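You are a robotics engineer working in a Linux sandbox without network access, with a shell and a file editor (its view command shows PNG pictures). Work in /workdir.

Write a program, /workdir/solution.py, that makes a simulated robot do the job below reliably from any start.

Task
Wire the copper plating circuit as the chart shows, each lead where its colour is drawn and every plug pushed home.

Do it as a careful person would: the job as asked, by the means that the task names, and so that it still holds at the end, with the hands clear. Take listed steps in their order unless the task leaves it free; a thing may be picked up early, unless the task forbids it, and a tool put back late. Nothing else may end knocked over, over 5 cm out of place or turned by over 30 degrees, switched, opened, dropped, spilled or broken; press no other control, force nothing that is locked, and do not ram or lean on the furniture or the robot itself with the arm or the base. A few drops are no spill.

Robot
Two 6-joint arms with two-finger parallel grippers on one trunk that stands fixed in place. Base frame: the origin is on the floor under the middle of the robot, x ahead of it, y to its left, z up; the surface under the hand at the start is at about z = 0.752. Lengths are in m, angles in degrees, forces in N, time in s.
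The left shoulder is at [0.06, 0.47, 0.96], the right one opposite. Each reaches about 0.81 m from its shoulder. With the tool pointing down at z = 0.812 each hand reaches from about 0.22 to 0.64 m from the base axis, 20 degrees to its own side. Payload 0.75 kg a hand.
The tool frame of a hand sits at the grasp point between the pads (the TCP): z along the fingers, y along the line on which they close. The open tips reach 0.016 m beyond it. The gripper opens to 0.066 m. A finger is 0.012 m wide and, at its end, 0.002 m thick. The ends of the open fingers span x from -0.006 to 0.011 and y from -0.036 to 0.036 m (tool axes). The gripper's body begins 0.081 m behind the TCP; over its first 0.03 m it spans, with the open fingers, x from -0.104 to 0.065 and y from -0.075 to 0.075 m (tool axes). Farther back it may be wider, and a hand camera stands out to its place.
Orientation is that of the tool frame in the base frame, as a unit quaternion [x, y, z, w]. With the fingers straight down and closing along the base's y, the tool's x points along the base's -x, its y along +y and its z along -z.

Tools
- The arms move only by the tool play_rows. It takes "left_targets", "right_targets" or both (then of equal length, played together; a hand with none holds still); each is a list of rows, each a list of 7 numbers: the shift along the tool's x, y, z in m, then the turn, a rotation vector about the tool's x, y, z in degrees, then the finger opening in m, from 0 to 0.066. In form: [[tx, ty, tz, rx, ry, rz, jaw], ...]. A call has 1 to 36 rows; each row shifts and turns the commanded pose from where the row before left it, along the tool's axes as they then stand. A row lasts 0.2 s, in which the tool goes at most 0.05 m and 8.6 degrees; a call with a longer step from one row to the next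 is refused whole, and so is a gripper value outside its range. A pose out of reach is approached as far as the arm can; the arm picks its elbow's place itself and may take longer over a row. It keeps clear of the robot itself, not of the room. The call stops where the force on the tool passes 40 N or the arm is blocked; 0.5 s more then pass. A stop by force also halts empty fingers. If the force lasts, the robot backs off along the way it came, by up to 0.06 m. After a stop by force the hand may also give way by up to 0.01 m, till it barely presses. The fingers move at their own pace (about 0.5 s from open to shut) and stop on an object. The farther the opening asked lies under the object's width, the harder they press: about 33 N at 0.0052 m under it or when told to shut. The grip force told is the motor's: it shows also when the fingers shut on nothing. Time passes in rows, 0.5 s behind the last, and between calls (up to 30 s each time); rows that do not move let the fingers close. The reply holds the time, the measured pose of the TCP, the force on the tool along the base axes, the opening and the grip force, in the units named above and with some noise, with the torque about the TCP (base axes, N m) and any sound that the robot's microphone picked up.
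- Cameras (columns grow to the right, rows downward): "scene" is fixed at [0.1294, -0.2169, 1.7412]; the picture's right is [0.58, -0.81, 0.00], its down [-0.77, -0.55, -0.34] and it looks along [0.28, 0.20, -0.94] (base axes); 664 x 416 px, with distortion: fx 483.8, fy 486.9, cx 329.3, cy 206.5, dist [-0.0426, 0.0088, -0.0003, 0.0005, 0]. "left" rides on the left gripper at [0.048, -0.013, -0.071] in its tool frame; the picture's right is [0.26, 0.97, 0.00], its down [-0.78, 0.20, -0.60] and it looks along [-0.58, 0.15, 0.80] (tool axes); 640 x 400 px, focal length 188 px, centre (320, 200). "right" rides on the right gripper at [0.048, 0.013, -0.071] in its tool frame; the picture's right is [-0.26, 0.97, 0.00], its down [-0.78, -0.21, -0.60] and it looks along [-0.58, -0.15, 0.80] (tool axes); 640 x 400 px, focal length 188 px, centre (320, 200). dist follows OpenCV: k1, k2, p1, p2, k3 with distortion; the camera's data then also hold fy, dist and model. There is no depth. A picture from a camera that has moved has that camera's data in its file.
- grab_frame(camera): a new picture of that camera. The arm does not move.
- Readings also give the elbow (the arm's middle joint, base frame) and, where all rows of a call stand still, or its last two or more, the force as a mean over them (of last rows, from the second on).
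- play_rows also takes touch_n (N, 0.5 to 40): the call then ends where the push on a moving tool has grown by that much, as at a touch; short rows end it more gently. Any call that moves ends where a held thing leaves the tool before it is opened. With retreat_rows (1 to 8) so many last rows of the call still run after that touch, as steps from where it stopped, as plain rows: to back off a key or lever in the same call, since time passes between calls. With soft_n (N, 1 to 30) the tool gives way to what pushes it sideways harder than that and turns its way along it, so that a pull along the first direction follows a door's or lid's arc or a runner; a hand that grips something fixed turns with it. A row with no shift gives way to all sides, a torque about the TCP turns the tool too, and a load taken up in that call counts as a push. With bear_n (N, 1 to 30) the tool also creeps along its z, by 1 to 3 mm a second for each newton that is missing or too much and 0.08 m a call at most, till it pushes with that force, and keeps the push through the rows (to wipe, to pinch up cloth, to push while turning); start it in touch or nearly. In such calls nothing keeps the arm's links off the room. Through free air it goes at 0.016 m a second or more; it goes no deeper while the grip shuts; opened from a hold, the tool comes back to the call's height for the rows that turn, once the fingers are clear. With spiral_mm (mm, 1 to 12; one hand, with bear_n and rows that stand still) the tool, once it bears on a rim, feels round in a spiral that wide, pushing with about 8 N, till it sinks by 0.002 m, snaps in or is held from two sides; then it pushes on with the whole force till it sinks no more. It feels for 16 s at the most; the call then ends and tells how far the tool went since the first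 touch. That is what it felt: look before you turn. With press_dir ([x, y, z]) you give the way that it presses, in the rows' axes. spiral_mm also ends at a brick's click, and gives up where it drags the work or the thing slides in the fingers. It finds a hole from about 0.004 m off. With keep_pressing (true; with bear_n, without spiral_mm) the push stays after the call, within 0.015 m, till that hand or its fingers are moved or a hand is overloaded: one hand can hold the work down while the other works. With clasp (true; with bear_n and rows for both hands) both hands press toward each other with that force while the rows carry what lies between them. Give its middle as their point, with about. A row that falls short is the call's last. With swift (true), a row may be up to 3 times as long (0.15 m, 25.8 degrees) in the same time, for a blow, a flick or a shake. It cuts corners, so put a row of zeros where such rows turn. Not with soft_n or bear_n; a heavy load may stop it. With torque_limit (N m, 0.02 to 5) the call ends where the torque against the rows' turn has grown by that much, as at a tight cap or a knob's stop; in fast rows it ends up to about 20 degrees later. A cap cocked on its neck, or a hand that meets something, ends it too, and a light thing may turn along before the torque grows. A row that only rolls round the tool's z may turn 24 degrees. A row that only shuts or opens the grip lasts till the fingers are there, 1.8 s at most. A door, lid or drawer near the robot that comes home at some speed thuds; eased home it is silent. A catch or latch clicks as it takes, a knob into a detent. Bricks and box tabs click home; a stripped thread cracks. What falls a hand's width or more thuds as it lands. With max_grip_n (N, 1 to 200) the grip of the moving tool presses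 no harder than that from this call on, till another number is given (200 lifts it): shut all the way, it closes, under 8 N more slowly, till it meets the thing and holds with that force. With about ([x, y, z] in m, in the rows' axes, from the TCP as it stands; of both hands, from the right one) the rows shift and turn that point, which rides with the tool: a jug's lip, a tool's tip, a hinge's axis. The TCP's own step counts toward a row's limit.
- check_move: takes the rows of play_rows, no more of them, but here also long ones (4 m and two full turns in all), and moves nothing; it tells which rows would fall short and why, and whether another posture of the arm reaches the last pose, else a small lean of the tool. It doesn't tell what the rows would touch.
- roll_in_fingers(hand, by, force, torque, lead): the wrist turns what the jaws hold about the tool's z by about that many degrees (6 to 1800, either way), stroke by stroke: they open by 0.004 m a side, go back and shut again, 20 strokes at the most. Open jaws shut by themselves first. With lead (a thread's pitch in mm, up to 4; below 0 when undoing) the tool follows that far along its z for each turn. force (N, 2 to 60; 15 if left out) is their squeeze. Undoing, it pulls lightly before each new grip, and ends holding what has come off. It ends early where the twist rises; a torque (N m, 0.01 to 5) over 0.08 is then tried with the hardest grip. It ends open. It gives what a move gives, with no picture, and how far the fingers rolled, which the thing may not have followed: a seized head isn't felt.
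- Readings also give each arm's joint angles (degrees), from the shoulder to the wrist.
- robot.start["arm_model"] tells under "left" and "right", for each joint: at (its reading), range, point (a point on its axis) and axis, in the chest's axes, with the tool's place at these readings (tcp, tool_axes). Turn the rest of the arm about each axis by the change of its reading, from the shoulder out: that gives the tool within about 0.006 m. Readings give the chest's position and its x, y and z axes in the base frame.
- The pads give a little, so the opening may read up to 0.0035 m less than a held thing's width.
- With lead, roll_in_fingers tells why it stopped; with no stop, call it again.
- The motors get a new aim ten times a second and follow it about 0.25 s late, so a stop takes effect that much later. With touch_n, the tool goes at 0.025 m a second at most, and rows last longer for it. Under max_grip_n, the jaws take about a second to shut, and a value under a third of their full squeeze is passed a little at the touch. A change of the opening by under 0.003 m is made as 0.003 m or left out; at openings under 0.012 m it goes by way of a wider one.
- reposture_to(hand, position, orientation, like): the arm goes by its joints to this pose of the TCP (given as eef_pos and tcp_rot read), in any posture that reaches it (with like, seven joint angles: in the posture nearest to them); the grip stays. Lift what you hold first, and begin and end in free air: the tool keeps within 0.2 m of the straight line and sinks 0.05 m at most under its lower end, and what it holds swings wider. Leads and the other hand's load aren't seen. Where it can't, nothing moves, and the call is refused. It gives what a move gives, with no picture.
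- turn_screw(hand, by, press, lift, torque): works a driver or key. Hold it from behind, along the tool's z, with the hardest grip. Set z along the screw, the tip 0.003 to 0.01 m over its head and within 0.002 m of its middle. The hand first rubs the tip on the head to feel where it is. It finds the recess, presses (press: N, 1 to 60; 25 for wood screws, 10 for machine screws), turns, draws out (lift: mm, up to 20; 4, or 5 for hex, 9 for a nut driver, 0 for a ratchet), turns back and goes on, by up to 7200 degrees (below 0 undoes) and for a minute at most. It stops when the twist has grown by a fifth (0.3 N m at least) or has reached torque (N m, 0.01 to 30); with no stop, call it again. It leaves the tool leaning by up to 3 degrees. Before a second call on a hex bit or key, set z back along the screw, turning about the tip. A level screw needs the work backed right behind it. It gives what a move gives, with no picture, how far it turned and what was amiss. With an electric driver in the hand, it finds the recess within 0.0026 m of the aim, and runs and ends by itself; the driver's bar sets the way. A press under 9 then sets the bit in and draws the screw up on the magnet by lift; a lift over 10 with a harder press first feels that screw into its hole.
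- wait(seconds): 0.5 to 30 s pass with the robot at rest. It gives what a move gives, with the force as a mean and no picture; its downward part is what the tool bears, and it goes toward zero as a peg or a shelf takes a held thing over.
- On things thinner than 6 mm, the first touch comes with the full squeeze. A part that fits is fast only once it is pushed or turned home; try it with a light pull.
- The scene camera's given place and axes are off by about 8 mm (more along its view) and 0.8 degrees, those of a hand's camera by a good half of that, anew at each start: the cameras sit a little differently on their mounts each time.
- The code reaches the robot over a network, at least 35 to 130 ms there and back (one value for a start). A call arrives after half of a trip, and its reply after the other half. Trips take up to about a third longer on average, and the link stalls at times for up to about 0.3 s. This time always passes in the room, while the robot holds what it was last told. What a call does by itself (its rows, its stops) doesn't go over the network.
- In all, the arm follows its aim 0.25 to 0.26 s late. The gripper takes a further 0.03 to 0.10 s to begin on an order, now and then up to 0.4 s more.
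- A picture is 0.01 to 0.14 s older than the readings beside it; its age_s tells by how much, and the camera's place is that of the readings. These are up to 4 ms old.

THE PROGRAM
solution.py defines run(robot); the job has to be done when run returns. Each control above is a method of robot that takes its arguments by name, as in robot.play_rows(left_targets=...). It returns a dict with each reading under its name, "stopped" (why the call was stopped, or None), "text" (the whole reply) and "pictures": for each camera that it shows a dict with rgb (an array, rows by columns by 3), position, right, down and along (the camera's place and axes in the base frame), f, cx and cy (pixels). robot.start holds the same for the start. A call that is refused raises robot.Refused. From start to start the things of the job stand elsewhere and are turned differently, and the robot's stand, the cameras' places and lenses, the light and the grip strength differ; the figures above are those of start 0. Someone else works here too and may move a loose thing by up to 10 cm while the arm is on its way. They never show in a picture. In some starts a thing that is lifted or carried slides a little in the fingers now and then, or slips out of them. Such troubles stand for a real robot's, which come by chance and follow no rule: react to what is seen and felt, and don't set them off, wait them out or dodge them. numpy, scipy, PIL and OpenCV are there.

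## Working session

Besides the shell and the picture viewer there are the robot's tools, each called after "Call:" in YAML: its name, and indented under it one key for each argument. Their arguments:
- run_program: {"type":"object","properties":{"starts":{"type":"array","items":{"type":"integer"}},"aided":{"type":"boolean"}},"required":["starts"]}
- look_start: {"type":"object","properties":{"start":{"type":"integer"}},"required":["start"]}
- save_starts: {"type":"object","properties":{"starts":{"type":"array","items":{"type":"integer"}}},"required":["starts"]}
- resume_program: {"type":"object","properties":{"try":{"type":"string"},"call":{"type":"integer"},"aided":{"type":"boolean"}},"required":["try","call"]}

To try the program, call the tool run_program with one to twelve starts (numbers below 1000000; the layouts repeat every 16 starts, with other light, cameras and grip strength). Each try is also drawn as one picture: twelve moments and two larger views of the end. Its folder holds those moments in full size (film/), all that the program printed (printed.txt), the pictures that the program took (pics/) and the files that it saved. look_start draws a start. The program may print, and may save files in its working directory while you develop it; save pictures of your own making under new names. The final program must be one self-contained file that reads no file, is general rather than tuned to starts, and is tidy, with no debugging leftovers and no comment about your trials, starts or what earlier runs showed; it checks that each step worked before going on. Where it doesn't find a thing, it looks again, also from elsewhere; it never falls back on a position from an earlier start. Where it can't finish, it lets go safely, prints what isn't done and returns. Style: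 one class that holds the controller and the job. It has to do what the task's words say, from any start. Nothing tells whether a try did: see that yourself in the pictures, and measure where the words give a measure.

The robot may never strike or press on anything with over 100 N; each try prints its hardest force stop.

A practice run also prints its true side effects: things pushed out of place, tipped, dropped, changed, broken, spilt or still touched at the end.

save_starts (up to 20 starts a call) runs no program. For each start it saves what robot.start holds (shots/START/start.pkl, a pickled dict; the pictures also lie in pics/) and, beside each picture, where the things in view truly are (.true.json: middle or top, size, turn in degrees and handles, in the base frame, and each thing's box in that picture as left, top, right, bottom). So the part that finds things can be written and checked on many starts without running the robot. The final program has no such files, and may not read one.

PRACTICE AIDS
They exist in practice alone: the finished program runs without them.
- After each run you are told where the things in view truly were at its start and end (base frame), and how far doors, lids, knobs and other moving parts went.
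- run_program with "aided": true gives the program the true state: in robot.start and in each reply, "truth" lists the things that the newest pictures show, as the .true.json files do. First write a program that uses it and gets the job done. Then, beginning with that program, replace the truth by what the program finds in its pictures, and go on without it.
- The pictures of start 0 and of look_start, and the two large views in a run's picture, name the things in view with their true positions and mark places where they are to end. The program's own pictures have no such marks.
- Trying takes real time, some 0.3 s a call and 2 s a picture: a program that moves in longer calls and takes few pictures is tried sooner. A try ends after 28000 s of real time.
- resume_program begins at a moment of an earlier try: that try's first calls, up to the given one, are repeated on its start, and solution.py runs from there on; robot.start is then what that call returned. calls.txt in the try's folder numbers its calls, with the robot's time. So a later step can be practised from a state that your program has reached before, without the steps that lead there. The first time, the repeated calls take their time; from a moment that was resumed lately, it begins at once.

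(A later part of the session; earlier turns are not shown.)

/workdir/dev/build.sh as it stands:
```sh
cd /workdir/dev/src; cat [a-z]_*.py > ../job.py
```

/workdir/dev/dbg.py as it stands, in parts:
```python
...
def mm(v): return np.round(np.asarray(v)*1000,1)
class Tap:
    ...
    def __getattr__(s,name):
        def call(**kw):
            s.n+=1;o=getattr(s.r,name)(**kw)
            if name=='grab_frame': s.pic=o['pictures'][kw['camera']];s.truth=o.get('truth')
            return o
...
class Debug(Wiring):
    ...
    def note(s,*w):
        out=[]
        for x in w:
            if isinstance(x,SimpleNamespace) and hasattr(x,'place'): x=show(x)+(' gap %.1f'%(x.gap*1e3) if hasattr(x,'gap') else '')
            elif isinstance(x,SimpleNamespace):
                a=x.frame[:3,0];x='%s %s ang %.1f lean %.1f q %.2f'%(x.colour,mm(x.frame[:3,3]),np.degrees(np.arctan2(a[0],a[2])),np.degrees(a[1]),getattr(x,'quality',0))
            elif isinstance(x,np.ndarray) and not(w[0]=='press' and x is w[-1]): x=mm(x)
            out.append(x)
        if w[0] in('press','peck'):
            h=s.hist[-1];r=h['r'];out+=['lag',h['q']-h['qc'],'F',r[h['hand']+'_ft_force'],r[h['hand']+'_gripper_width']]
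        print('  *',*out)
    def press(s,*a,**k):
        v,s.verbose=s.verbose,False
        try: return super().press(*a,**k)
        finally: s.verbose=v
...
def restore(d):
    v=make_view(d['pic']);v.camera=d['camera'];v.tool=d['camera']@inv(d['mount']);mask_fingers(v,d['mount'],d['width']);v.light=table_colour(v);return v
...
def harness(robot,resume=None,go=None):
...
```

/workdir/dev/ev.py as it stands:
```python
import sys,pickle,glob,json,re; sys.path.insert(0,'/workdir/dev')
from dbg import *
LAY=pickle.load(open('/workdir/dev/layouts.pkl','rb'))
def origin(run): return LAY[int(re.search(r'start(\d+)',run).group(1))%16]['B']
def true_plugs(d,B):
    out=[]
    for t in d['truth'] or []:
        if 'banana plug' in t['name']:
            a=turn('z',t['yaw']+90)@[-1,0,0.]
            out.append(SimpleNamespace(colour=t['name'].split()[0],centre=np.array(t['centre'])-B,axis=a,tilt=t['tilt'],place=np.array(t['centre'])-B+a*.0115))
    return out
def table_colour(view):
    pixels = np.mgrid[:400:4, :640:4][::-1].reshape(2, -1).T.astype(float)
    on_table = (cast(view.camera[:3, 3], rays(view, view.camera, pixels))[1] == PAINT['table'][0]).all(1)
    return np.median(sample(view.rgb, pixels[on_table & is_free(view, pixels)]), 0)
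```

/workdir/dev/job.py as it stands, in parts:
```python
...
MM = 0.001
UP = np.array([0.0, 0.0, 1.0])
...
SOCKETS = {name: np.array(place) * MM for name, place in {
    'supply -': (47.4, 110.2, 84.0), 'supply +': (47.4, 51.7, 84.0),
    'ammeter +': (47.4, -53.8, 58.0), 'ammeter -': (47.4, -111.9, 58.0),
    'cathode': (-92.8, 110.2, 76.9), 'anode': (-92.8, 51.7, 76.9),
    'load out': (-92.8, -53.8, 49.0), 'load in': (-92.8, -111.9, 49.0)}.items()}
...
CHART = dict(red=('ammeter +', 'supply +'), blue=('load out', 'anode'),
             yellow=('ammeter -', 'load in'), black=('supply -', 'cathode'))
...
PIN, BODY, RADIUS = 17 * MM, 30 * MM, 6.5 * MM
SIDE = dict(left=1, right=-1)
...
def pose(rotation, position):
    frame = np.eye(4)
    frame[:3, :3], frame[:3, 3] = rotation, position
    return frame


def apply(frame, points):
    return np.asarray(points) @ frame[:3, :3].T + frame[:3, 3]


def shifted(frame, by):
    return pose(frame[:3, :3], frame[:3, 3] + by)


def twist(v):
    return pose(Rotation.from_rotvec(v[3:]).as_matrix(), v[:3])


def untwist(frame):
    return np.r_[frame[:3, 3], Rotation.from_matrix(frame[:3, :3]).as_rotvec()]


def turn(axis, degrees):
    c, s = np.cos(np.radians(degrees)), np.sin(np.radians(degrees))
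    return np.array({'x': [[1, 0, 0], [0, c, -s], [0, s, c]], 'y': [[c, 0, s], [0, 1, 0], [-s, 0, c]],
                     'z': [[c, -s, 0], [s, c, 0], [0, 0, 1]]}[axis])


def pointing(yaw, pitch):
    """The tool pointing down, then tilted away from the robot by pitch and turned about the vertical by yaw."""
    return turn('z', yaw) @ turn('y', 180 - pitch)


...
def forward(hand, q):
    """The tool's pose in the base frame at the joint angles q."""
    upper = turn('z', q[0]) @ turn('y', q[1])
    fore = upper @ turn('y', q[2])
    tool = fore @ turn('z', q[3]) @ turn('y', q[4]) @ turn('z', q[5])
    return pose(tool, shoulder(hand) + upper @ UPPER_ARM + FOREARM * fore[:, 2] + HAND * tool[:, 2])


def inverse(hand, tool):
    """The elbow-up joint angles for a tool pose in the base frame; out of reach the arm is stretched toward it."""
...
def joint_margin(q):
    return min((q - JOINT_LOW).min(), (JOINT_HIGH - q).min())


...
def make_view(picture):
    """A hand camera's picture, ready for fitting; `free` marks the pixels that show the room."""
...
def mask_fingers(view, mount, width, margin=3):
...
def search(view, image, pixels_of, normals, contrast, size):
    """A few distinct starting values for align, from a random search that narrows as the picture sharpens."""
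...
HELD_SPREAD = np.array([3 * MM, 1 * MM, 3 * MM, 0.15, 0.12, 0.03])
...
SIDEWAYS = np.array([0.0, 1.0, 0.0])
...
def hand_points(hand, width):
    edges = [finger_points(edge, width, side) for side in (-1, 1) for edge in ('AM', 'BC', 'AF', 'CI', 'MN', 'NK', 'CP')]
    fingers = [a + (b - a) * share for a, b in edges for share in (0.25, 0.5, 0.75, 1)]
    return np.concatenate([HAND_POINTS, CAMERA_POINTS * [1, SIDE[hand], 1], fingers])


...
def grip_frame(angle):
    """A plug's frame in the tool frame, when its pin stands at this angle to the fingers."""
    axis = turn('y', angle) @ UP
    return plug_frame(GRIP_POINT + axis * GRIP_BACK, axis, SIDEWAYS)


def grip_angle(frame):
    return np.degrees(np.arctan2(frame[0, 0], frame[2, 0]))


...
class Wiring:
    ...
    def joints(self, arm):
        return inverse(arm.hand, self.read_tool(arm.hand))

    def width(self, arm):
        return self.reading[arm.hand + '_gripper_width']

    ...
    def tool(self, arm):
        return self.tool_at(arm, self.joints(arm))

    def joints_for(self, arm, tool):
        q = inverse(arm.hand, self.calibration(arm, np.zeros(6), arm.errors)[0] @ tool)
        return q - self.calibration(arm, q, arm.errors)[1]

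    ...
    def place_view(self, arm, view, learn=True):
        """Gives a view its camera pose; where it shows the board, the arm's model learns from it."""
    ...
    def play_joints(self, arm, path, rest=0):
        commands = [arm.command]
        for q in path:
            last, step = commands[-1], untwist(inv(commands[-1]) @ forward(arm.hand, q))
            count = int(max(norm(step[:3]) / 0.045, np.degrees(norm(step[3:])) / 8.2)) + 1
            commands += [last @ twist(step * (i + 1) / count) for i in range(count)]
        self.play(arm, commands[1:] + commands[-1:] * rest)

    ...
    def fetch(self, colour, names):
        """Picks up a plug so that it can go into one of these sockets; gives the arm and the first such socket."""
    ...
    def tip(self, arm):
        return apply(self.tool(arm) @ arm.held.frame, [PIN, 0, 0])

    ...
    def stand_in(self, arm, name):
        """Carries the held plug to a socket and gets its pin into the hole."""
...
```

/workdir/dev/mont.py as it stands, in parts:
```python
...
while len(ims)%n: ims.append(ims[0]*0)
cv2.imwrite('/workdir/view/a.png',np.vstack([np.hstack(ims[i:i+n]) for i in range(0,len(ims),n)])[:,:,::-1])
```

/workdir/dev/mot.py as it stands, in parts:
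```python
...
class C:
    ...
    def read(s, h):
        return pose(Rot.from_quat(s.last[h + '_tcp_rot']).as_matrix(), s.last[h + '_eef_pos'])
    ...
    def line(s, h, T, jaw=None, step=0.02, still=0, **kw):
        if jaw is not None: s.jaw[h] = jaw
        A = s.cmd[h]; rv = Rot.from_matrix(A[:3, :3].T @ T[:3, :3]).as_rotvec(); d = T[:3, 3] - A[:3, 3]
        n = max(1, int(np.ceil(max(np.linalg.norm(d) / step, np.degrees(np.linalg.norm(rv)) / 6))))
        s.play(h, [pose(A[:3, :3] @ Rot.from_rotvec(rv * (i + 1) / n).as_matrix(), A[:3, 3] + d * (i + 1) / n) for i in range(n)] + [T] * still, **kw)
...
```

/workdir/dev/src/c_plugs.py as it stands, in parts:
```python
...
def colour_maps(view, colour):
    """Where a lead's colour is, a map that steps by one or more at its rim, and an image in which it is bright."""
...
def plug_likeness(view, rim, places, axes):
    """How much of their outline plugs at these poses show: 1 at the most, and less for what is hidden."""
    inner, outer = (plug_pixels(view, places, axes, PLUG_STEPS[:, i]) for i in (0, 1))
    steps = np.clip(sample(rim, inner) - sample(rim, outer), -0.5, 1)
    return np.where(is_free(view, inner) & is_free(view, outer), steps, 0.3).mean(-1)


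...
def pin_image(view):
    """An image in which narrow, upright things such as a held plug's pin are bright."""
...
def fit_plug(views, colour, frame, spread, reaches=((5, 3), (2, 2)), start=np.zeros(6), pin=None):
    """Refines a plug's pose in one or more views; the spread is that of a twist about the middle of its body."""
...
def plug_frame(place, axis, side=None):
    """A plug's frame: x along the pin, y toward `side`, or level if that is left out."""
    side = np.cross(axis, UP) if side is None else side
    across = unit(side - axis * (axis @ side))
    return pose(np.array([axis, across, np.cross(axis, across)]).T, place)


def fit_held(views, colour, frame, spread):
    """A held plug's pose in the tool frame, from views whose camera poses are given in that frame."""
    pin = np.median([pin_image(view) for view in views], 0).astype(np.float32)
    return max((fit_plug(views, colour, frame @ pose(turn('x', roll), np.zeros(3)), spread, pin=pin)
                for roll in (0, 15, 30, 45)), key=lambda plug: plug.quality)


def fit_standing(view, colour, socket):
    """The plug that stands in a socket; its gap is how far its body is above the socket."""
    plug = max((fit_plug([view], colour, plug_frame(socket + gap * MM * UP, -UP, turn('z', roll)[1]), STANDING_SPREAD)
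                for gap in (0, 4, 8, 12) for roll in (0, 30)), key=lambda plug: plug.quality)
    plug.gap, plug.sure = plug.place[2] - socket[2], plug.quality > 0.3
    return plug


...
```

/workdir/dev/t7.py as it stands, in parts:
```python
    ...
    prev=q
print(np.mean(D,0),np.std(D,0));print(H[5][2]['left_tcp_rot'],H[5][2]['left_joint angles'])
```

```bash
cd /workdir; cat > solution.py <<'EOF'
import sys
sys.path.insert(0, '/workdir/dev')
from dbg import *
def go(c):
    R=c.robot; out=[]; rnd=np.random.default_rng(0)
    for arm in c.arms[:1]:
        s=SIDE[arm.hand]
        c.play_joints(c.arms[1],[np.array([20,-10,90,0,90,20.])])
        for k in range(260):
            y,z=rnd.uniform(-.2,.2)*s,rnd.uniform(.745,.9); yaw,pitch=rnd.uniform(-55,35)*s,rnd.uniform(0,68)
            a=pose(pointing(yaw,pitch),[.26+.2*np.sin(np.radians(pitch))*np.cos(np.radians(yaw)),y,z]); b=shifted(a,[-.2,0,0])
            if joint_margin(inverse(arm.hand,a))<2: continue
            rows=[];last=arm.command
            for t in (shifted(a,[0,0,.1]),a,b):
                st=untwist(inv(last)@t);last=t;rows.append([*map(float,st[:3]),*map(float,np.degrees(st[3:])),.012])
            r=R.check_move(**{arm.hand+'_targets':rows})
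            out.append((arm.hand,y,z,yaw,pitch,a,r['text']))
            if k<4: print(y,z,yaw,pitch,r)
    pickle.dump(out,open('probe.pkl','wb'))
def run(robot):
    c=Wiring(robot); sys.stdout=open('log.txt','w'); go(c); sys.stdout.flush()
EOF
```

```text
(no output)
```

Call:
run_program:
  starts: [101]
  aided: true

```text
start 101: the program ran to its end; ended at 27 s after 166 calls; force stops 0; side effects: none; picture: runs/013_start101/film.png
truly, at the start (base frame, m): red test lead middle [0.48, 0.239, 0.743]; red banana plug middle [0.335, 0.242, 0.747], turned -83.0 degrees; red banana plug middle [0.341, 0.2, 0.747], turned -78.0 degrees; yellow test lead middle [0.427, -0.249, 0.743]; yellow banana plug middle [0.292, -0.195, 0.747], turned -103.0 degrees; yellow banana plug middle [0.282, -0.237, 0.747], turned -103.0 degrees; blue test lead middle [0.46, 0.329, 0.743]; blue banana plug middle [0.31, 0.347, 0.747], turned -97.0 degrees; blue banana plug middle [0.326, 0.3, 0.747], turned -80.0 degrees; black test lead middle [0.485, -0.354, 0.742]; black banana plug middle [0.359, -0.302, 0.747], turned -118.0 degrees; black banana plug middle [0.338, -0.341, 0.747], turned -118.0 degrees; centrifuge rotor middle [0.335, -0.475, 0.761], turned -90.0 degrees
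truly, at the end (base frame, m): red test lead middle [0.48, 0.239, 0.743]; red banana plug middle [0.335, 0.242, 0.747], turned -83.0 degrees; red banana plug middle [0.341, 0.2, 0.747], turned -78.0 degrees; yellow test lead middle [0.427, -0.249, 0.743]; yellow banana plug middle [0.292, -0.195, 0.747], turned -103.0 degrees; yellow banana plug middle [0.282, -0.237, 0.747], turned -103.0 degrees; blue test lead middle [0.46, 0.329, 0.743]; blue banana plug middle [0.31, 0.347, 0.747], turned -97.0 degrees; blue banana plug middle [0.326, 0.3, 0.747], turned -80.0 degrees; black test lead middle [0.485, -0.354, 0.742]; black banana plug middle [0.359, -0.302, 0.747], turned -118.0 degrees; black banana plug middle [0.338, -0.341, 0.747], turned -118.0 degrees; centrifuge rotor middle [0.335, -0.475, 0.761], turned -90.0 degrees; centrifuge lid middle [0.555, -0.475, 0.777], turned -90.0 degrees
```

```bash
cd /workdir; python3 - <<'EOF'
import pickle
P=pickle.load(open('runs/013_start101/probe.pkl','rb'));print(len(P))
for p in P[:6]: print([round(x,2) for x in p[1:5]],p[6][:420])
EOF
```

```text
165
[0.05, 0.79, -51.31, 1.12] left hand would fall short: row 3 (row 3: the arm would meet the robot's body; short by 0.173 m and 0.0 degrees; no clear posture reaches the last pose from here)
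[0.13, 0.89, -0.4, 49.61] every row is in reach
[0.02, 0.89, 18.43, 0.19] every row is in reach
[0.14, 0.75, 10.67, 11.94] left hand would fall short: row 3 (row 3: the arm would meet the robot's body; short by 0.151 m and 0.0 degrees; no clear posture reaches the last pose from here)
[0.15, 0.83, -28.03, 28.74] left hand would fall short: row 3 (row 3: the arm would meet the robot's body; short by 0.064 m and 0.0 degrees; no clear posture reaches the last pose from here)
[0.07, 0.85, 6.96, 26.45] left hand would fall short: row 3 (row 3: the arm would meet the robot's body; short by 0.033 m and 0.0 degrees; no clear posture reaches the last pose from here)
```

```bash
cd /workdir; cat > dev/t23.py <<'EOF'
import sys,re; sys.path.insert(0,'/workdir/dev')
from dbg import *
np.set_printoptions(precision=3)
P=pickle.load(open('/workdir/runs/013_start101/probe.pkl','rb'))
hit=[];free=[]
for h,y,z,yaw,pitch,a,t in P:
    m=re.search(r"row 3: the arm would meet the robot's body; short by ([\d.]+) m and ([\d.]+)",t)
    if 'every row' in t: free.append((shifted(a,[-.2,0,0]),yaw,pitch))
    elif m and 'row 2' not in t and float(m.group(1))<.195: hit.append((shifted(a,[-.2+float(m.group(1)),0,0]),yaw,pitch))
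    else: print('other',round(y,2),round(z,2),round(yaw),round(pitch),t[:150]) if len(sys.argv)>1 else 0
print(len(hit),len(free))
im=np.full((800,1600,3),255,np.uint8)
for L,c in((free,(0,160,0)),(hit,(0,0,255))):
  for T,yaw,pitch in L:
    w=apply(T,[0,0,-.2]);p=T[:3,3]
    for o,(i,j,oy) in((0,(0,2,1.15)),(800,(0,1,.25))):
        f=lambda v:(o+int((v[i]+.05)*1600),int((oy-v[j])*1600))
        cv2.line(im,f(w),f(p),c,1);cv2.circle(im,f(w),4,c,-1)
for k in range(0,5):
    for o in(0,800): cv2.putText(im,'%.1f'%(k/10),(o+int((k/10+.05)*1600),790),0,.5,(0,0,0))
for z in(.7,.8,.9,1.,1.1): cv2.putText(im,'%.1f'%z,(0,int((1.15-z)*1600)),0,.5,(0,0,0))
for z in(-.2,-.1,0,.1,.2): cv2.putText(im,'%.1f'%z,(800,int((.25-z)*1600)),0,.5,(0,0,0))
cv2.imwrite('/workdir/view/a.png',im);pickle.dump((hit,free),open('/tmp/hit.pkl','wb'))
EOF
python3 dev/t23.py
```

```text
107 55
```

View /workdir/view/a.png

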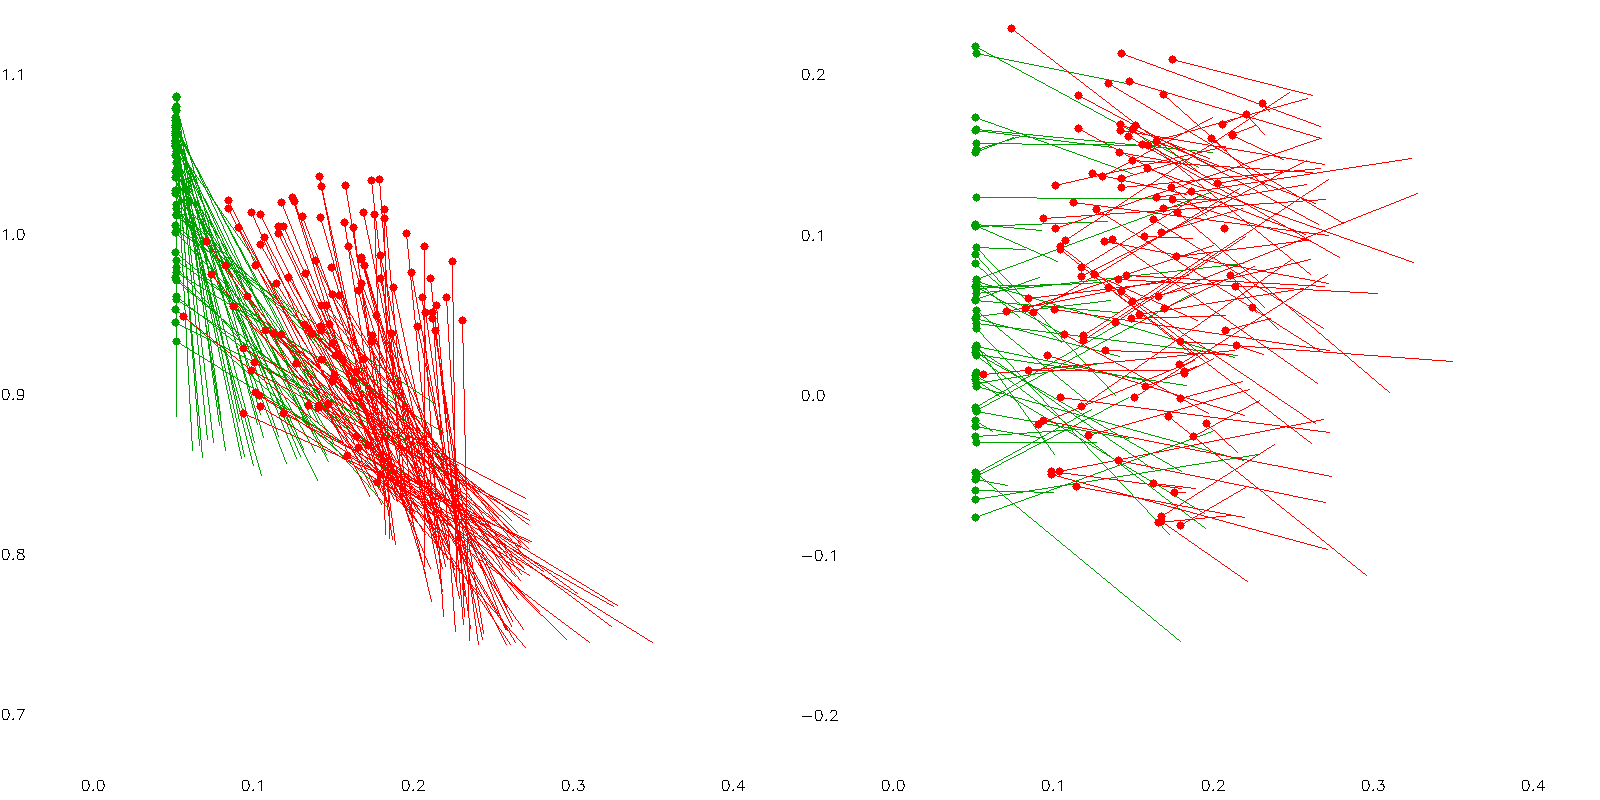

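```bash
cd /workdir; cat > dev/t24.py <<'EOF'
import sys,re; sys.path.insert(0,'/workdir/dev')
from dbg import *
from scipy.optimize import least_squares
np.set_printoptions(precision=3)
hit,free=pickle.load(open('/tmp/hit.pkl','rb'))
H=hand_points('left',.012)
def dist(p,T):
    P=apply(T,H);g=np.c_[P[:,0]-p[0],P[:,2]-p[1]]
    d=norm(np.maximum(g,0),axis=1)+np.minimum(g.max(1),0);return d.min()-p[2],H[d.argmin()]
r=least_squares(lambda p:[dist(p,T)[0] for T,_,_ in hit],[.17,.77,.02],loss='soft_l1',f_scale=.003)
print(r.x,np.percentile(r.fun,[0,5,25,50,75,95,100]));print('free',np.percentile([dist(r.x,T)[0] for T,_,_ in free],[0,5,50]))
for i in np.argsort(-np.abs(r.fun))[:14]: T,y,p=hit[i];print(round(r.fun[i],3),T[:3,3],round(y),round(p),mm(dist(r.x,T)[1]))
for run in('101','112'):
    h=pickle.load(open('/workdir/runs/012_start%s/hist.pkl'%run,'rb'))[-3];print(dist(r.x,h['command']),dist(r.x,forward('left',h['q'])))
EOF
python3 dev/t24.py
```

```text
[ 0.205  0.874 -0.036] [-0.02  -0.012 -0.002 -0.001  0.004  0.011  0.015]
free [-0.018 -0.004  0.027]
-0.02 [0.221 0.031 0.828] 5 52 [ 65. -24. -66.]
-0.018 [ 0.228 -0.01   0.811] -17 40 [ 65. -24. -66.]
-0.017 [0.225 0.132 0.826] 31 49 [ 65.   0. -66.]
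0.015 [0.217 0.156 0.824] -41 15 [ 16.2 -25.1 -23.4]
-0.015 [ 0.22  -0.072  0.774] 6 13 [ 65. -24. -66.]
0.014 [0.235 0.055 0.787] -51 1 [ 65. -24. -66.]
-0.013 [0.318 0.005 0.749] -40 60 [  30.   -30.  -204.2]
-0.013 [ 0.228 -0.074  0.803] -11 32 [ 65. -24. -66.]
0.012 [0.208 0.026 0.82 ] 26 6 [ 16.2  25.1 -23.4]
0.012 [0.204 0.116 0.839] -38 8 [ 13.6 -19.  -10.1]
0.011 [0.215 0.107 0.796] 22 0 [ 24.3  33.6 -43.7]
0.011 [0.202 0.031 0.838] 32 5 [ 13.6  19.  -10.1]
0.01 [ 0.224 -0.033  0.806] -43 8 [ 24.3 -33.6 -43.7]
-0.01 [0.231 0.007 0.806] 16 32 [ 65. -24. -66.]
(np.float64(0.0010618012244739405), array([ 0.03 , -0.03 , -0.153])) (np.float64(0.031724235321105215), array([ 0.03 , -0.03 , -0.127]))
(np.float64(-0.002716403083736718), array([ 0.03 , -0.03 , -0.153])) (np.float64(0.02256911310196813), array([ 0.03 , -0.03 , -0.127]))
```

```bash
cd /workdir; cat > dev/t24.py <<'EOF'
import sys,re; sys.path.insert(0,'/workdir/dev')
from dbg import *
from scipy.optimize import least_squares
np.set_printoptions(precision=3)
hit,free=pickle.load(open('/tmp/hit.pkl','rb'))
def dist(p,T,k=False):
    S=np.r_[p[2:].reshape(-1,4)];P=apply(T,S[:,:3]);g=np.c_[P[:,0]-p[0],P[:,2]-p[1]]
    d=norm(np.maximum(g,0),axis=1)+np.minimum(g.max(1),0)-S[:,3];return (d.min(),d.argmin()) if k else d.min()
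p0=np.array([.17,.8, 0,0,-.2,.06, 0,0,-.12,.07, .048,-.013,-.071,.04, 0,0,0,.03])
best=None
for t in range(6):
    s=p0+np.random.default_rng(t).normal(size=len(p0))*.012
    r=least_squares(lambda p:np.r_[[dist(p,T) for T,_,_ in hit],[min(0,dist(p,T)) for T,_,_ in free],(p-p0)*.03],s,loss='soft_l1',f_scale=.003)
    if best is None or r.cost<best.cost: best=r
r=best;f=r.fun[:len(hit)]
print(r.x[:2],r.x[2:].reshape(-1,4),np.percentile(f,[0,5,25,50,75,95,100])*1e3);print('free',np.percentile([dist(r.x,T) for T,_,_ in free],[0,5,50]),np.bincount([dist(r.x,T,1)[1] for T,_,_ in hit]))
for i in np.argsort(-np.abs(f))[:6]: T,y,p=hit[i];print(round(f[i],3),T[:3,3],round(y),round(p),dist(r.x,T,1)[1])
for run in('101','112'):
    h=pickle.load(open('/workdir/runs/012_start%s/hist.pkl'%run,'rb'))[-3];print(dist(r.x,h['command'],1),dist(r.x,forward('left',h['q'])))
EOF
python3 dev/t24.py
```

```text
[0.202 0.843] [[-0.036  0.019 -0.154  0.044]
 [-0.106  0.005 -0.078  0.111]
 [ 0.05  -0.014 -0.074 -0.01 ]
 [-0.06  -0.    -0.024  0.054]] [-6.307 -4.866 -1.32   0.182  1.536  4.208 12.141]
free [-0.003 -0.001  0.022] [ 7 38 36 26]
0.012 [0.311 0.066 0.779] -3 54 0
-0.006 [ 0.191 -0.058  0.816] -1 2 3
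-0.006 [ 0.281 -0.02   0.79 ] -7 58 1
-0.006 [0.235 0.055 0.787] -51 1 1
0.006 [0.198 0.143 0.841] -38 47 3
-0.006 [ 0.188 -0.056  0.834] -7 24 3
(np.float64(0.0064399414992900444), np.int64(0)) 0.045124159538073444
(np.float64(0.0048093833384451334), np.int64(1)) 0.03501985430454885
```

```bash
cd /workdir; cat > solution.py <<'EOF'
import sys
sys.path.insert(0, '/workdir/dev')
from dbg import *
def peek(c,arm,line,S,tag):
    v=make_view(c.robot.grab_frame(camera=arm.hand)['pictures'][arm.hand]);mask_fingers(v,arm.mount,c.width(arm));c.place_view(arm,v,learn=False)
    T=v.camera@inv(arm.mount);R=c.tool(arm)
    w=SimpleNamespace(**{**vars(v),'camera':arm.mount,'free':np.ones_like(v.free)});mask_fingers(w,arm.mount,c.width(arm),0)
    p=fit_held([w],arm.held.colour,arm.held.frame,HELD_SPREAD)
    print('PEEK',tag,'F',c.reading[arm.hand+'_ft_force'],'read tip',mm(c.tip(arm)-S),'rot',np.degrees(untwist(R@inv(line))[3:]),'true tip',mm(apply(T@arm.held.frame,[PIN,0,0])-S),'rot',np.degrees(untwist(T@inv(line))[3:]),'axis',np.degrees((T@arm.held.frame)[:2,0]),'seen',np.degrees((T@p.frame)[:2,0]),'inhand',mm(p.place),'%.1f q%.2f'%(grip_angle(p.frame),p.quality),'%.2f'%v.fit.quality)
def go(c):
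    arm,name=c.fetch('blue',list(CHART['blue']));c.stand_in(arm,name);S=SOCKETS[name];line=c.tool(arm)
    peek(c,arm,line,S,'in')
    for f in (6,10,14,18):
        s=c.press(arm,line,S[2]-.034,f);peek(c,arm,line,S,f)
        if s: return
    pivot=pose(np.eye(3),S-.005*UP)
    for v in ((0,1.5),(1.5,0),(0,-1.5),(-1.5,0)):
        L=pivot@twist(np.radians([0,0,0,*v,0]))@inv(pivot)@line
        for k in range(3):
            q=c.joints(arm);level=shifted(L,(c.tool(arm)[2,3]-L[2,3])*UP)
            c.play_joints(arm,[inverse(arm.hand,arm.command)+.7*(c.joints_for(arm,level)-q)])
            if 'snap' in c.reading['text']: print('PEEK SNAP',v,k);break
        peek(c,arm,line,S,v)
    q=c.reading['left_joint angles'];r=c.reading
    c.reading=c.robot.reposture_to(hand='left',position=r['left_eef_pos'],orientation=r['left_tcp_rot'],like=q);print('PEEK',c.reading['text'][:600]);peek(c,arm,line,S,'sync')
def run(robot):
    harness(robot,('012_start101',156),go)
EOF
```

```text
(no output)
```

Call:
resume_program:
  try: "012_start101"
  call: 156

```text
start 101: the program ran to its end; ended at 243 s after 69 calls; force stops 0; side effects: pl blue plug b is still touched; picture: runs/014_start101/film.png
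truly, at the start (base frame, m): red test lead middle [0.48, 0.239, 0.743]; red banana plug middle [0.335, 0.242, 0.747], turned -83.0 degrees; red banana plug middle [0.341, 0.2, 0.747], turned -78.0 degrees; yellow test lead middle [0.427, -0.249, 0.743]; yellow banana plug middle [0.292, -0.195, 0.747], turned -103.0 degrees; yellow banana plug middle [0.282, -0.237, 0.747], turned -103.0 degrees; blue test lead middle [0.46, 0.329, 0.743]; blue banana plug middle [0.31, 0.347, 0.747], turned -97.0 degrees; blue banana plug middle [0.326, 0.3, 0.747], turned -80.0 degrees; black test lead middle [0.485, -0.354, 0.742]; black banana plug middle [0.359, -0.302, 0.747], turned -118.0 degrees; black banana plug middle [0.338, -0.341, 0.747], turned -118.0 degrees; centrifuge rotor middle [0.335, -0.475, 0.761], turned -90.0 degrees
truly, at the end (base frame, m): red test lead middle [0.544, 0.004, 0.818]; red banana plug middle [0.465, 0.052, 0.836], turned -89.0 degrees; red banana plug middle [0.465, -0.052, 0.81], turned -114.0 degrees; yellow test lead middle [0.427, -0.249, 0.743]; yellow banana plug middle [0.292, -0.195, 0.747], turned -103.0 degrees; yellow banana plug middle [0.282, -0.237, 0.747], turned -103.0 degrees; blue test lead middle [0.382, 0.094, 0.784]; blue banana plug middle [0.323, 0.315, 0.747], turned -166.0 degrees; blue banana plug middle [0.325, -0.051, 0.8], turned -111.0 degrees; black test lead middle [0.485, -0.354, 0.742]; black banana plug middle [0.359, -0.302, 0.747], turned -118.0 degrees; black banana plug middle [0.338, -0.341, 0.747], turned -118.0 degrees; centrifuge rotor middle [0.335, -0.475, 0.761], turned -90.0 degrees; centrifuge lid middle [0.555, -0.475, 0.777], turned -90.0 degrees; bench centrifuge middle [0.445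, -0.675, 0.796], turned -90.0 degrees; wiring chart middle [0.767, -0.021, 0.873], turned -92.0 degrees
home 2, calls 225, clock 243, real 130 []
```

```bash
cd /workdir; grep "PEEK\|snap\|pecked" runs/014*/log.txt | cut -c1-260; tail -12 runs/014*/log.txt | cut -c1-200
```

```text
  * pecked [ 1.4 -0.5 -2.7]
  * pecked [-0.4  0.3 -5.9]
PEEK in F [4.5, -7.4, 5.7] read tip [-0.4  0.3 -5.9] rot [-0. -0.  0.] true tip [-0.8  0.3 -6.4] rot [-0.1  0.1  0.1] axis [ 0.  -0.2] seen [ 0.3 -0.2] inhand [16.4 -0.2 24.4] 53.4 q0.35 0.38
PEEK 6 F [1.7, 0.5, 11.7] read tip [-1.1  0.6 -7.8] rot [ 0.3  0.1 -0.1] true tip [-1.4  0.6 -8.4] rot [ 0.3  0.2 -0.1] axis [-0.1  0.1] seen [ 1.3 -0.4] inhand [15.8 -0.1 25.8] 52.1 q0.28 0.37
PEEK 10 F [-0.1, -1.1, 14.1] read tip [-1.   0.5 -8. ] rot [0.1 0.1 0.1] true tip [-1.5  0.6 -8.5] rot [0.  0.2 0.2] axis [-0.1 -0.1] seen [-2.5  0.7] inhand [16.8  0.  24.2] 56.1 q0.31 0.40
PEEK 14 F [-0.8, -1.9, 15.4] read tip [-0.9  0.3 -8.2] rot [-0.1 -0.1  0.1] true tip [-1.5  0.4 -8.6] rot [-0.1 -0.1  0.1] axis [ 0.2 -0.2] seen [-2.1  0.4] inhand [16.6 -0.1 24.3] 56.0 q0.29 0.41
PEEK 18 F [1.2, -3.3, 20.4] read tip [-0.9  0.4 -9.7] rot [ 0.   0.1 -0. ] true tip [-1.5  0.5 -9.9] rot [0.  0.2 0. ] axis [-0.1 -0.1] seen [1.8 0. ] inhand [15.6  0.1 25.4] 51.9 q0.26 0.42
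#210 left 1 t 232.8 at [-101.8  -50.2   77.4] lag [-0.1 -2.8 -1.3  2.7  0.7 -0.1] F [3.2, -7.2, 20.2] w 0.0122 33.8   ['heard: snap']
PEEK SNAP (0, 1.5) 1
PEEK (0, 1.5) F [3.2, -7.2, 20.2] read tip [ -1.4   0.6 -14.7] rot [ 0.4  1.4 -0.3] true tip [ -1.7   0.7 -15. ] rot [ 0.4  1.5 -0.3] axis [-1.4  0.2] seen [-1.5  0.1] inhand [17.8 -0.4 24.2] 53.6 q0.16 0.37
PEEK (1.5, 0) F [0.6, -3.2, 18.5] read tip [ -0.8   0.5 -14.8] rot [1.2 0.1 0.2] true tip [ -1.5   0.7 -14.9] rot [1.1 0.2 0.2] axis [-0.2  1. ] seen [-2.2  1.8] inhand [18.6 -0.4 22.2] 55.8 q0.17 0.38
PEEK (0, -1.5) F [2.9, -11.2, 18.1] read tip [  0.2   0.2 -14.9] rot [ 0.3 -1.9 -0.1] true tip [ -0.5   0.2 -15.5] rot [ 0.3 -1.9 -0. ] axis [2.  0.1] seen [ 2.3 -0.9] inhand [17.3 -0.9 25. ] 52.9 q0.17 0.34
PEEK (-1.5, 0) F [2.8, -7.0, 19.6] read tip [ -0.4  -0.2 -15.1] rot [-1.4 -0.2 -0.2] true tip [ -0.7  -0.  -15.2] rot [-1.4 -0.1 -0.1] axis [ 0.2 -1.6] seen [-0.3 -0.6] inhand [17.8 -0.  23.9] 54.4 q0.17 0.32
PEEK clock: 243.2
PEEK sync F [0.0, 0.8, 5.0] read tip [ -0.7  -0.3 -15. ] rot [-1.4 -0.2 -0.2] true tip [ -0.8  -0.1 -15.1] rot [-1.4 -0.1 -0.1] axis [ 0.2 -1.6] seen [-0.3 -0.5] inhand [17.8  0.1 23.6] 54.5 q0.18 0.34
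left_finger_force: 33.4
left_joint angles: [76.1, 43.7, 0.0, 89.0, -78.4, 44.2, 117.3]
left_elbow: [0.1201, 0.2269, 1.1358]
right_eef_pos: [0.3186, -0.358, 1.0262]
right_tcp_rot: [-0.006, 0.999, -0.011, 0.051]
right_ft_force: [-0.1, 0.0, 0.7]
right_wrist_torque: [0.03, 0.03, 0.02]
right_gripper_width: 0.0659
right_finger_force: 0.1
right_joint angles: [26.1, -17.2, 0.0, 114.8, -3.8, 77.8, 25.9]
right_elb
PEEK sync F [0.0, 0.8, 5.0] read tip [ -0.7  -0.3 -15. ] rot [-1.4 -0.2 -0.2] true tip [ -0.8  -0.1 -15.1] rot [-1.4 -0.1 -0.1] axis [ 0.2 -1.6] seen [-0.3 -0.5] inhand [17.8  0.1 23.6] 54.5 q0.18 0.3
```

```bash
cd /workdir; cat > dev/t25.py <<'EOF'
import glob,re,sys,numpy as np,os
for d in sorted(sum((glob.glob('/workdir/runs/'+p) for p in sys.argv[1].split(',')),[])):
    f=d+'/log.txt' if os.path.exists(d+'/log.txt') else d+'/printed.txt'
    P=[];deep=[];held=None
    for l in open(f):
        n=lambda s:np.array([float(x) for x in re.findall(r'-?\d+\.\d*',s)])
        if '* held' in l: held=l.strip()[7:]
        if '* pecked' in l: P.append(n(l)[:3]);deep=[]
        if '* press' in l and P:
            t=n(l)[:3]
            if t[2]<-6: deep.append(t)
        if '* standing' in l and P:
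            P=np.array(P);miss=P[:-1]
            print(d[-12:],held[:5],held[-24:],'pecks',len(P),'face',np.round(miss[:,2],1)[:5],'hole',np.round(np.median(deep,0)[:2],1) if deep else None,l.split()[2]);P=[]
EOF
python3 dev/t25.py '009*,010*,011*,012*'
```

```text
/010_start12 red [ ng 54.5 lean -0.9 q 0.58 pecks 1 face [] hole None False
/010_start12 red [ ang 55.7 lean 0.1 q 0.58 pecks 1 face [] hole None True
s/010_start5 red [ ng 60.0 lean -0.9 q 0.65 pecks 2 face [0.8] hole None True
011_start100 black ang 62.7 lean 0.9 q 0.62 pecks 5 face [0.8 0.7 0.6 0.5] hole [-1.6  0.6] True
011_start101 black ang 59.3 lean 0.8 q 0.62 pecks 3 face [0.8 0.6] hole [-1.8 -0.4] True
011_start102 black ng 64.0 lean -0.0 q 0.60 pecks 1 face [] hole [-1.3 -0.1] True
011_start103 black ang 54.8 lean 0.5 q 0.58 pecks 1 face [] hole [-0.1  0.4] True
011_start104 black ang 54.5 lean 0.6 q 0.56 pecks 5 face [ 1.4 -0.5  1.3  1.3] hole [-1.2 -0.6] True
011_start105 black ang 53.0 lean 0.9 q 0.62 pecks 1 face [] hole [-0.8 -0.4] True
011_start106 black ang 53.3 lean 0.1 q 0.58 pecks 1 face [] hole [0.1 0.3] True
011_start107 black ang 62.5 lean 0.3 q 0.60 pecks 5 face [-0.2  0.3  0.2  0.1] hole [-2.3 -0.4] True
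011_start108 black ng 63.0 lean -0.2 q 0.59 pecks 2 face [0.3] hole [-1.4  0.7] True
011_start109 black ang 52.8 lean 0.6 q 0.53 pecks 1 face [] hole [-0.7  0.8] True
012_start101 red [ ang 60.5 lean 0.2 q 0.61 pecks 4 face [1.2 1.3 1.2] hole [-2.3  1.6] True
012_start101 red [ ang 51.5 lean 1.0 q 0.54 pecks 1 face [] hole [ 0.3 -0.2] False
012_start112 red [ ng 54.3 lean -0.4 q 0.60 pecks 1 face [] hole [ 0.2 -0.3] True
012_start112 red [ ng 43.2 lean -4.4 q 0.24 pecks 10 face [8.7 7.9 8.1 6.6 6.1] hole [-1.7  2.7] False
```

```bash
cd /workdir/dev; python3 - <<'EOF'
import re
s=open('src/c_plugs.py').read()
old=s[s.index('def fit_held'):s.index('def fit_standing')]
new='''def fit_held(views, colour, frame):
    """A held plug's pose in the tool frame, from views whose camera poses are given in that frame."""
    pin = np.median([pin_image(view) for view in views], 0).astype(np.float32)
    return max((fit_plug(views, colour, frame @ pose(turn('x', roll), np.zeros(3)), HELD_SPREAD, pin=pin)
                for roll in (0, 15, 30, 45)), key=lambda plug: plug.quality)


def slid_frames(view, colour, frame):
    """The likeliest places for a plug that has slid or pivoted in the fingers."""
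    grid = np.mgrid[-14:18.1:1, -6:6.1:2, -30:31:5, -1:1.1:1].reshape(4, -1).T
    axes = Rotation.from_rotvec(np.radians(grid[:, 2:3]) * SIDEWAYS).apply(frame[:3, 0])
    places = (frame[:3, 3] + (axes - frame[:3, 0]) * BODY / 2 + grid[:, :1] * MM * axes + grid[:, 1:2] * MM * frame[:3, 2]
              + grid[:, 3:] * MM * SIDEWAYS)
    score = plug_likeness(view, colour_maps(view, colour)[1], places, axes) - 0.002 * np.abs(grid @ np.diag([1, 2, 0.3, 2])).sum(1)
    chosen = []
    for i in np.argsort(-score)[:300]:
        if len(chosen) < 4 and all(norm((grid[i] - grid[j])[:3] / [3, 3, 8]) > 1 for j in chosen):
            chosen.append(i)
    return [plug_frame(places[i], axes[i], SIDEWAYS) for i in chosen]


'''
s=s.replace(old,new)
open('src/c_plugs.py','w').write(s)
EOF
sh build.sh; cat > t26.py <<'EOF'
from ev import *
import time
def closeup(d):
    v=restore(d);w=SimpleNamespace(**{**vars(v),'camera':d['mount'],'free':np.ones_like(v.free)});mask_fingers(w,d['mount'],d['width'],0);return v,w
if __name__=='__main__':
  for run in sorted(sum((glob.glob('/workdir/runs/'+p) for p in sys.argv[1].split(',')),[])):
    V=pickle.load(open(run+'/views.pkl','rb'));B=origin(run)
    for i,d in enumerate(V):
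        if not d['held']: continue
        v,w=closeup(d);c=d['held']['colour'];t=time.time()
        tp=[p for p in true_plugs(d,B) if p.colour==c];
        tc=min((apply(inv(v.tool),p.centre) for p in tp),key=norm) if tp else np.zeros(3)
        f0=grip_frame(55);a=fit_held([w],c,d['held']['frame'])
        fs=[fit_held([w],c,f) for f in slid_frames(w,c,f0)];b=max(fs,key=lambda p:p.quality)
        S=lambda p:'%s %.0f q%.2f'%(mm(apply(p.frame,[-.0115,0,0])-tc),grip_angle(p.frame),p.quality)
        print(run[-6:],i,c,'prior',S(a),'| wide',S(b),[round(float(p.quality),2) for p in fs],'%.1fs'%(time.time()-t))
EOF
python3 t26.py '012*,011*10[01]'
```

```text
art100 5 black prior [ 0.3 -4.3  2.4] 64 q0.69 | wide [-0.  -4.4  3.1] 64 q0.69 [0.69, 0.69, 0.6, 0.67] 0.6s
art100 6 black prior [-1.   0.2 -2.1] 64 q0.58 | wide [-1.1  0.2 -1.9] 65 q0.60 [0.6, 0.6, 0.55, 0.53] 0.5s
art100 7 black prior [-0.9  0.1 -0.8] 65 q0.67 | wide [-0.7  0.1 -1.2] 63 q0.68 [0.68, 0.68, 0.58, 0.62] 0.5s
art100 8 black prior [-0.5  0.1 -2.1] 63 q0.66 | wide [-0.6  0.1 -1.9] 63 q0.67 [0.65, 0.67, 0.58, 0.52] 0.5s
art101 5 black prior [ 0.4 -1.7  0.8] 59 q0.66 | wide [ 0.8 -1.6  0. ] 63 q0.67 [0.66, 0.67, 0.6, 0.59] 0.5s
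art101 6 black prior [-1.  -0.8 -1.2] 60 q0.64 | wide [-1.  -0.7 -1.2] 59 q0.63 [0.63, 0.62, 0.56, 0.43] 0.5s
art101 7 black prior [-1.  -0.4 -1.4] 59 q0.61 | wide [-1.2 -0.5 -1. ] 59 q0.61 [0.61, 0.6, 0.56, 0.41] 0.5s
art101 8 black prior [-0.7 -0.5 -0.3] 59 q0.64 | wide [-0.9 -0.6  0.1] 61 q0.65 [0.64, 0.65, 0.57, 0.43] 0.5s
art101 9 black prior [-1.8 -0.1 -3. ] 61 q0.65 | wide [-2.3 -0.3 -2. ] 58 q0.65 [0.65, 0.59, 0.62, 0.51] 0.5s
art101 10 black prior [-1.2  0.6 -1.6] 59 q0.67 | wide [-1.2  0.6 -1.4] 59 q0.65 [0.65, 0.58, 0.61, 0.55] 0.5s
art101 11 black prior [-1.6 -0.  -1.9] 60 q0.67 | wide [-1.7 -0.1 -1.5] 60 q0.67 [0.67, 0.58, 0.66, 0.49] 0.6s
art101 5 red prior [-0.   0.2  0.6] 60 q0.65 | wide [ 0.3  0.1 -0. ] 64 q0.62 [0.62, 0.62, 0.61, 0.59] 0.6s
art101 6 red prior [-1.6 -0.8 -0.8] 60 q0.61 | wide [-1.5 -0.7 -0.7] 60 q0.61 [0.61, 0.56, 0.61, 0.58] 0.6s
art101 7 red prior [-1.  -2.  -1.4] 61 q0.60 | wide [-0.6 -2.1 -2.1] 59 q0.59 [0.59, 0.59, 0.57, 0.59] 0.6s
art101 8 red prior [-1.4 -1.8 -1.4] 60 q0.59 | wide [-1.3 -1.8 -1.5] 58 q0.58 [0.58, 0.56, 0.54, 0.55] 0.6s
art101 13 red prior [-0.2 -1.3  0.5] 81 q0.65 | wide [ 0.1 -1.3  0.6] 78 q0.64 [0.64, 0.58, 0.63, 0.61] 0.6s
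art101 14 red prior [-0.5 -0.3  0.8] 54 q0.63 | wide [-0.6 -0.1  1.2] 51 q0.64 [0.64, 0.62, 0.47, 0.44] 0.6s
art101 15 red prior [-1.7 -0.7 -0.6] 52 q0.57 | wide [-1.  -0.9 -2.1] 50 q0.58 [0.53, 0.43, 0.58, 0.48] 0.6s
art101 16 red prior [-0.6 -0.2 -1.3] 52 q0.49 | wide [-0.7 -0.2 -1.2] 52 q0.51 [0.51, 0.36, 0.51, 0.47] 0.6s
art101 17 red prior [-0.9 -0.9 -0.3] 51 q0.57 | wide [-0.1 -1.1 -2.2] 57 q0.51 [0.51, 0.5, 0.5, 0.5] 0.6s
art101 28 blue prior [ 0.2 -0.3  2.1] 54 q0.52 | wide [ 0.1 -0.3  2.1] 55 q0.53 [0.53, 0.53, 0.51, 0.51] 0.6s
art101 29 blue prior [-1.2 -1.5 -1.1] 56 q0.50 | wide [-1.2 -1.3 -0.9] 56 q0.48 [0.48, 0.41, 0.48, 0.42] 0.6s
art101 30 blue prior [-0.5 -2.2 -0.9] 56 q0.48 | wide [-0.4 -2.1 -0.8] 52 q0.48 [0.46, 0.48, 0.43, 0.2] 0.6s
art101 31 blue prior [-0.9 -2.  -1.4] 55 q0.45 | wide [-0.6 -2.1 -1.9] 53 q0.45 [0.44, 0.45, 0.4, 0.37] 0.6s
art112 5 red prior [-0.6 -0.7  1.9] 51 q0.53 | wide [-0.5 -0.7  1.8] 50 q0.54 [0.54, 0.54, 0.54, 0.48] 0.6s
art112 6 red prior [-0.9 -0.4 -0.4] 54 q0.55 | wide [-1.  -0.4 -0.3] 55 q0.54 [0.54, 0.53, 0.53, 0.49] 0.6s
art112 7 red prior [-1.3 -0.6  0.2] 54 q0.59 | wide [-1.3 -0.6  0.4] 54 q0.59 [0.57, 0.53, 0.59, 0.56] 0.6s
art112 8 red prior [-1.2 -0.2  0.1] 54 q0.58 | wide [-1.6 -0.1  1. ] 51 q0.57 [0.56, 0.57, 0.56, 0.48] 0.6s
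art112 13 red prior [-0.6 -1.3  0.6] 74 q0.56 | wide [-0.5 -1.2  0.5] 72 q0.56 [0.56, 0.53, 0.56, 0.55] 0.6s
art112 14 red prior [-10.1  -0.6  -6.7] 55 q0.21 | wide [-0.2 -0.2  1.2] 54 q0.63 [0.61, 0.61, 0.63, 0.62] 0.5s
art112 15 red prior [-9.3  0.3 -9.1] 51 q0.27 | wide [-1.2  0.2  1.6] 57 q0.53 [0.5, 0.5, 0.53, 0.51] 0.6s
art112 16 red prior [-5.3 -0.9 -6.6] 52 q0.27 | wide [ 0.1 -0.8 -1.3] 45 q0.57 [0.56, 0.57, 0.39, 0.56] 0.6s
art112 17 red prior [-7.6 -0.  -5.2] 44 q0.22 | wide [ 0.3 -0.7 -0.9] 52 q0.52 [0.38, 0.52, 0.5, 0.42] 0.6s
art112 50 blue prior [-0.9 -0.5  0.5] 76 q0.51 | wide [-1.7 -0.3  2.4] 71 q0.53 [0.53, 0.52, 0.38, 0.34] 0.5s
art112 51 blue prior [-0.2 -0.3  2.8] 55 q0.60 | wide [-0.3 -0.3  3. ] 55 q0.60 [0.6, 0.6, 0.59, 0.5] 0.6s
art112 52 blue prior [-1.3 -1.3  0.3] 57 q0.45 | wide [-1.1 -1.7 -0.4] 60 q0.46 [0.38, 0.45, 0.46, 0.34] 0.6s
art112 53 blue prior [-0.9 -1.7 -0.6] 59 q0.43 | wide [-0.9 -1.6 -0.4] 53 q0.45 [0.43, 0.42, 0.44, 0.45] 0.6s
art112 54 blue prior [-1.  -1.4 -0.6] 59 q0.48 | wide [-0.9 -1.4 -0.8] 59 q0.47 [0.45, 0.47, 0.47, 0.45] 0.6s
```

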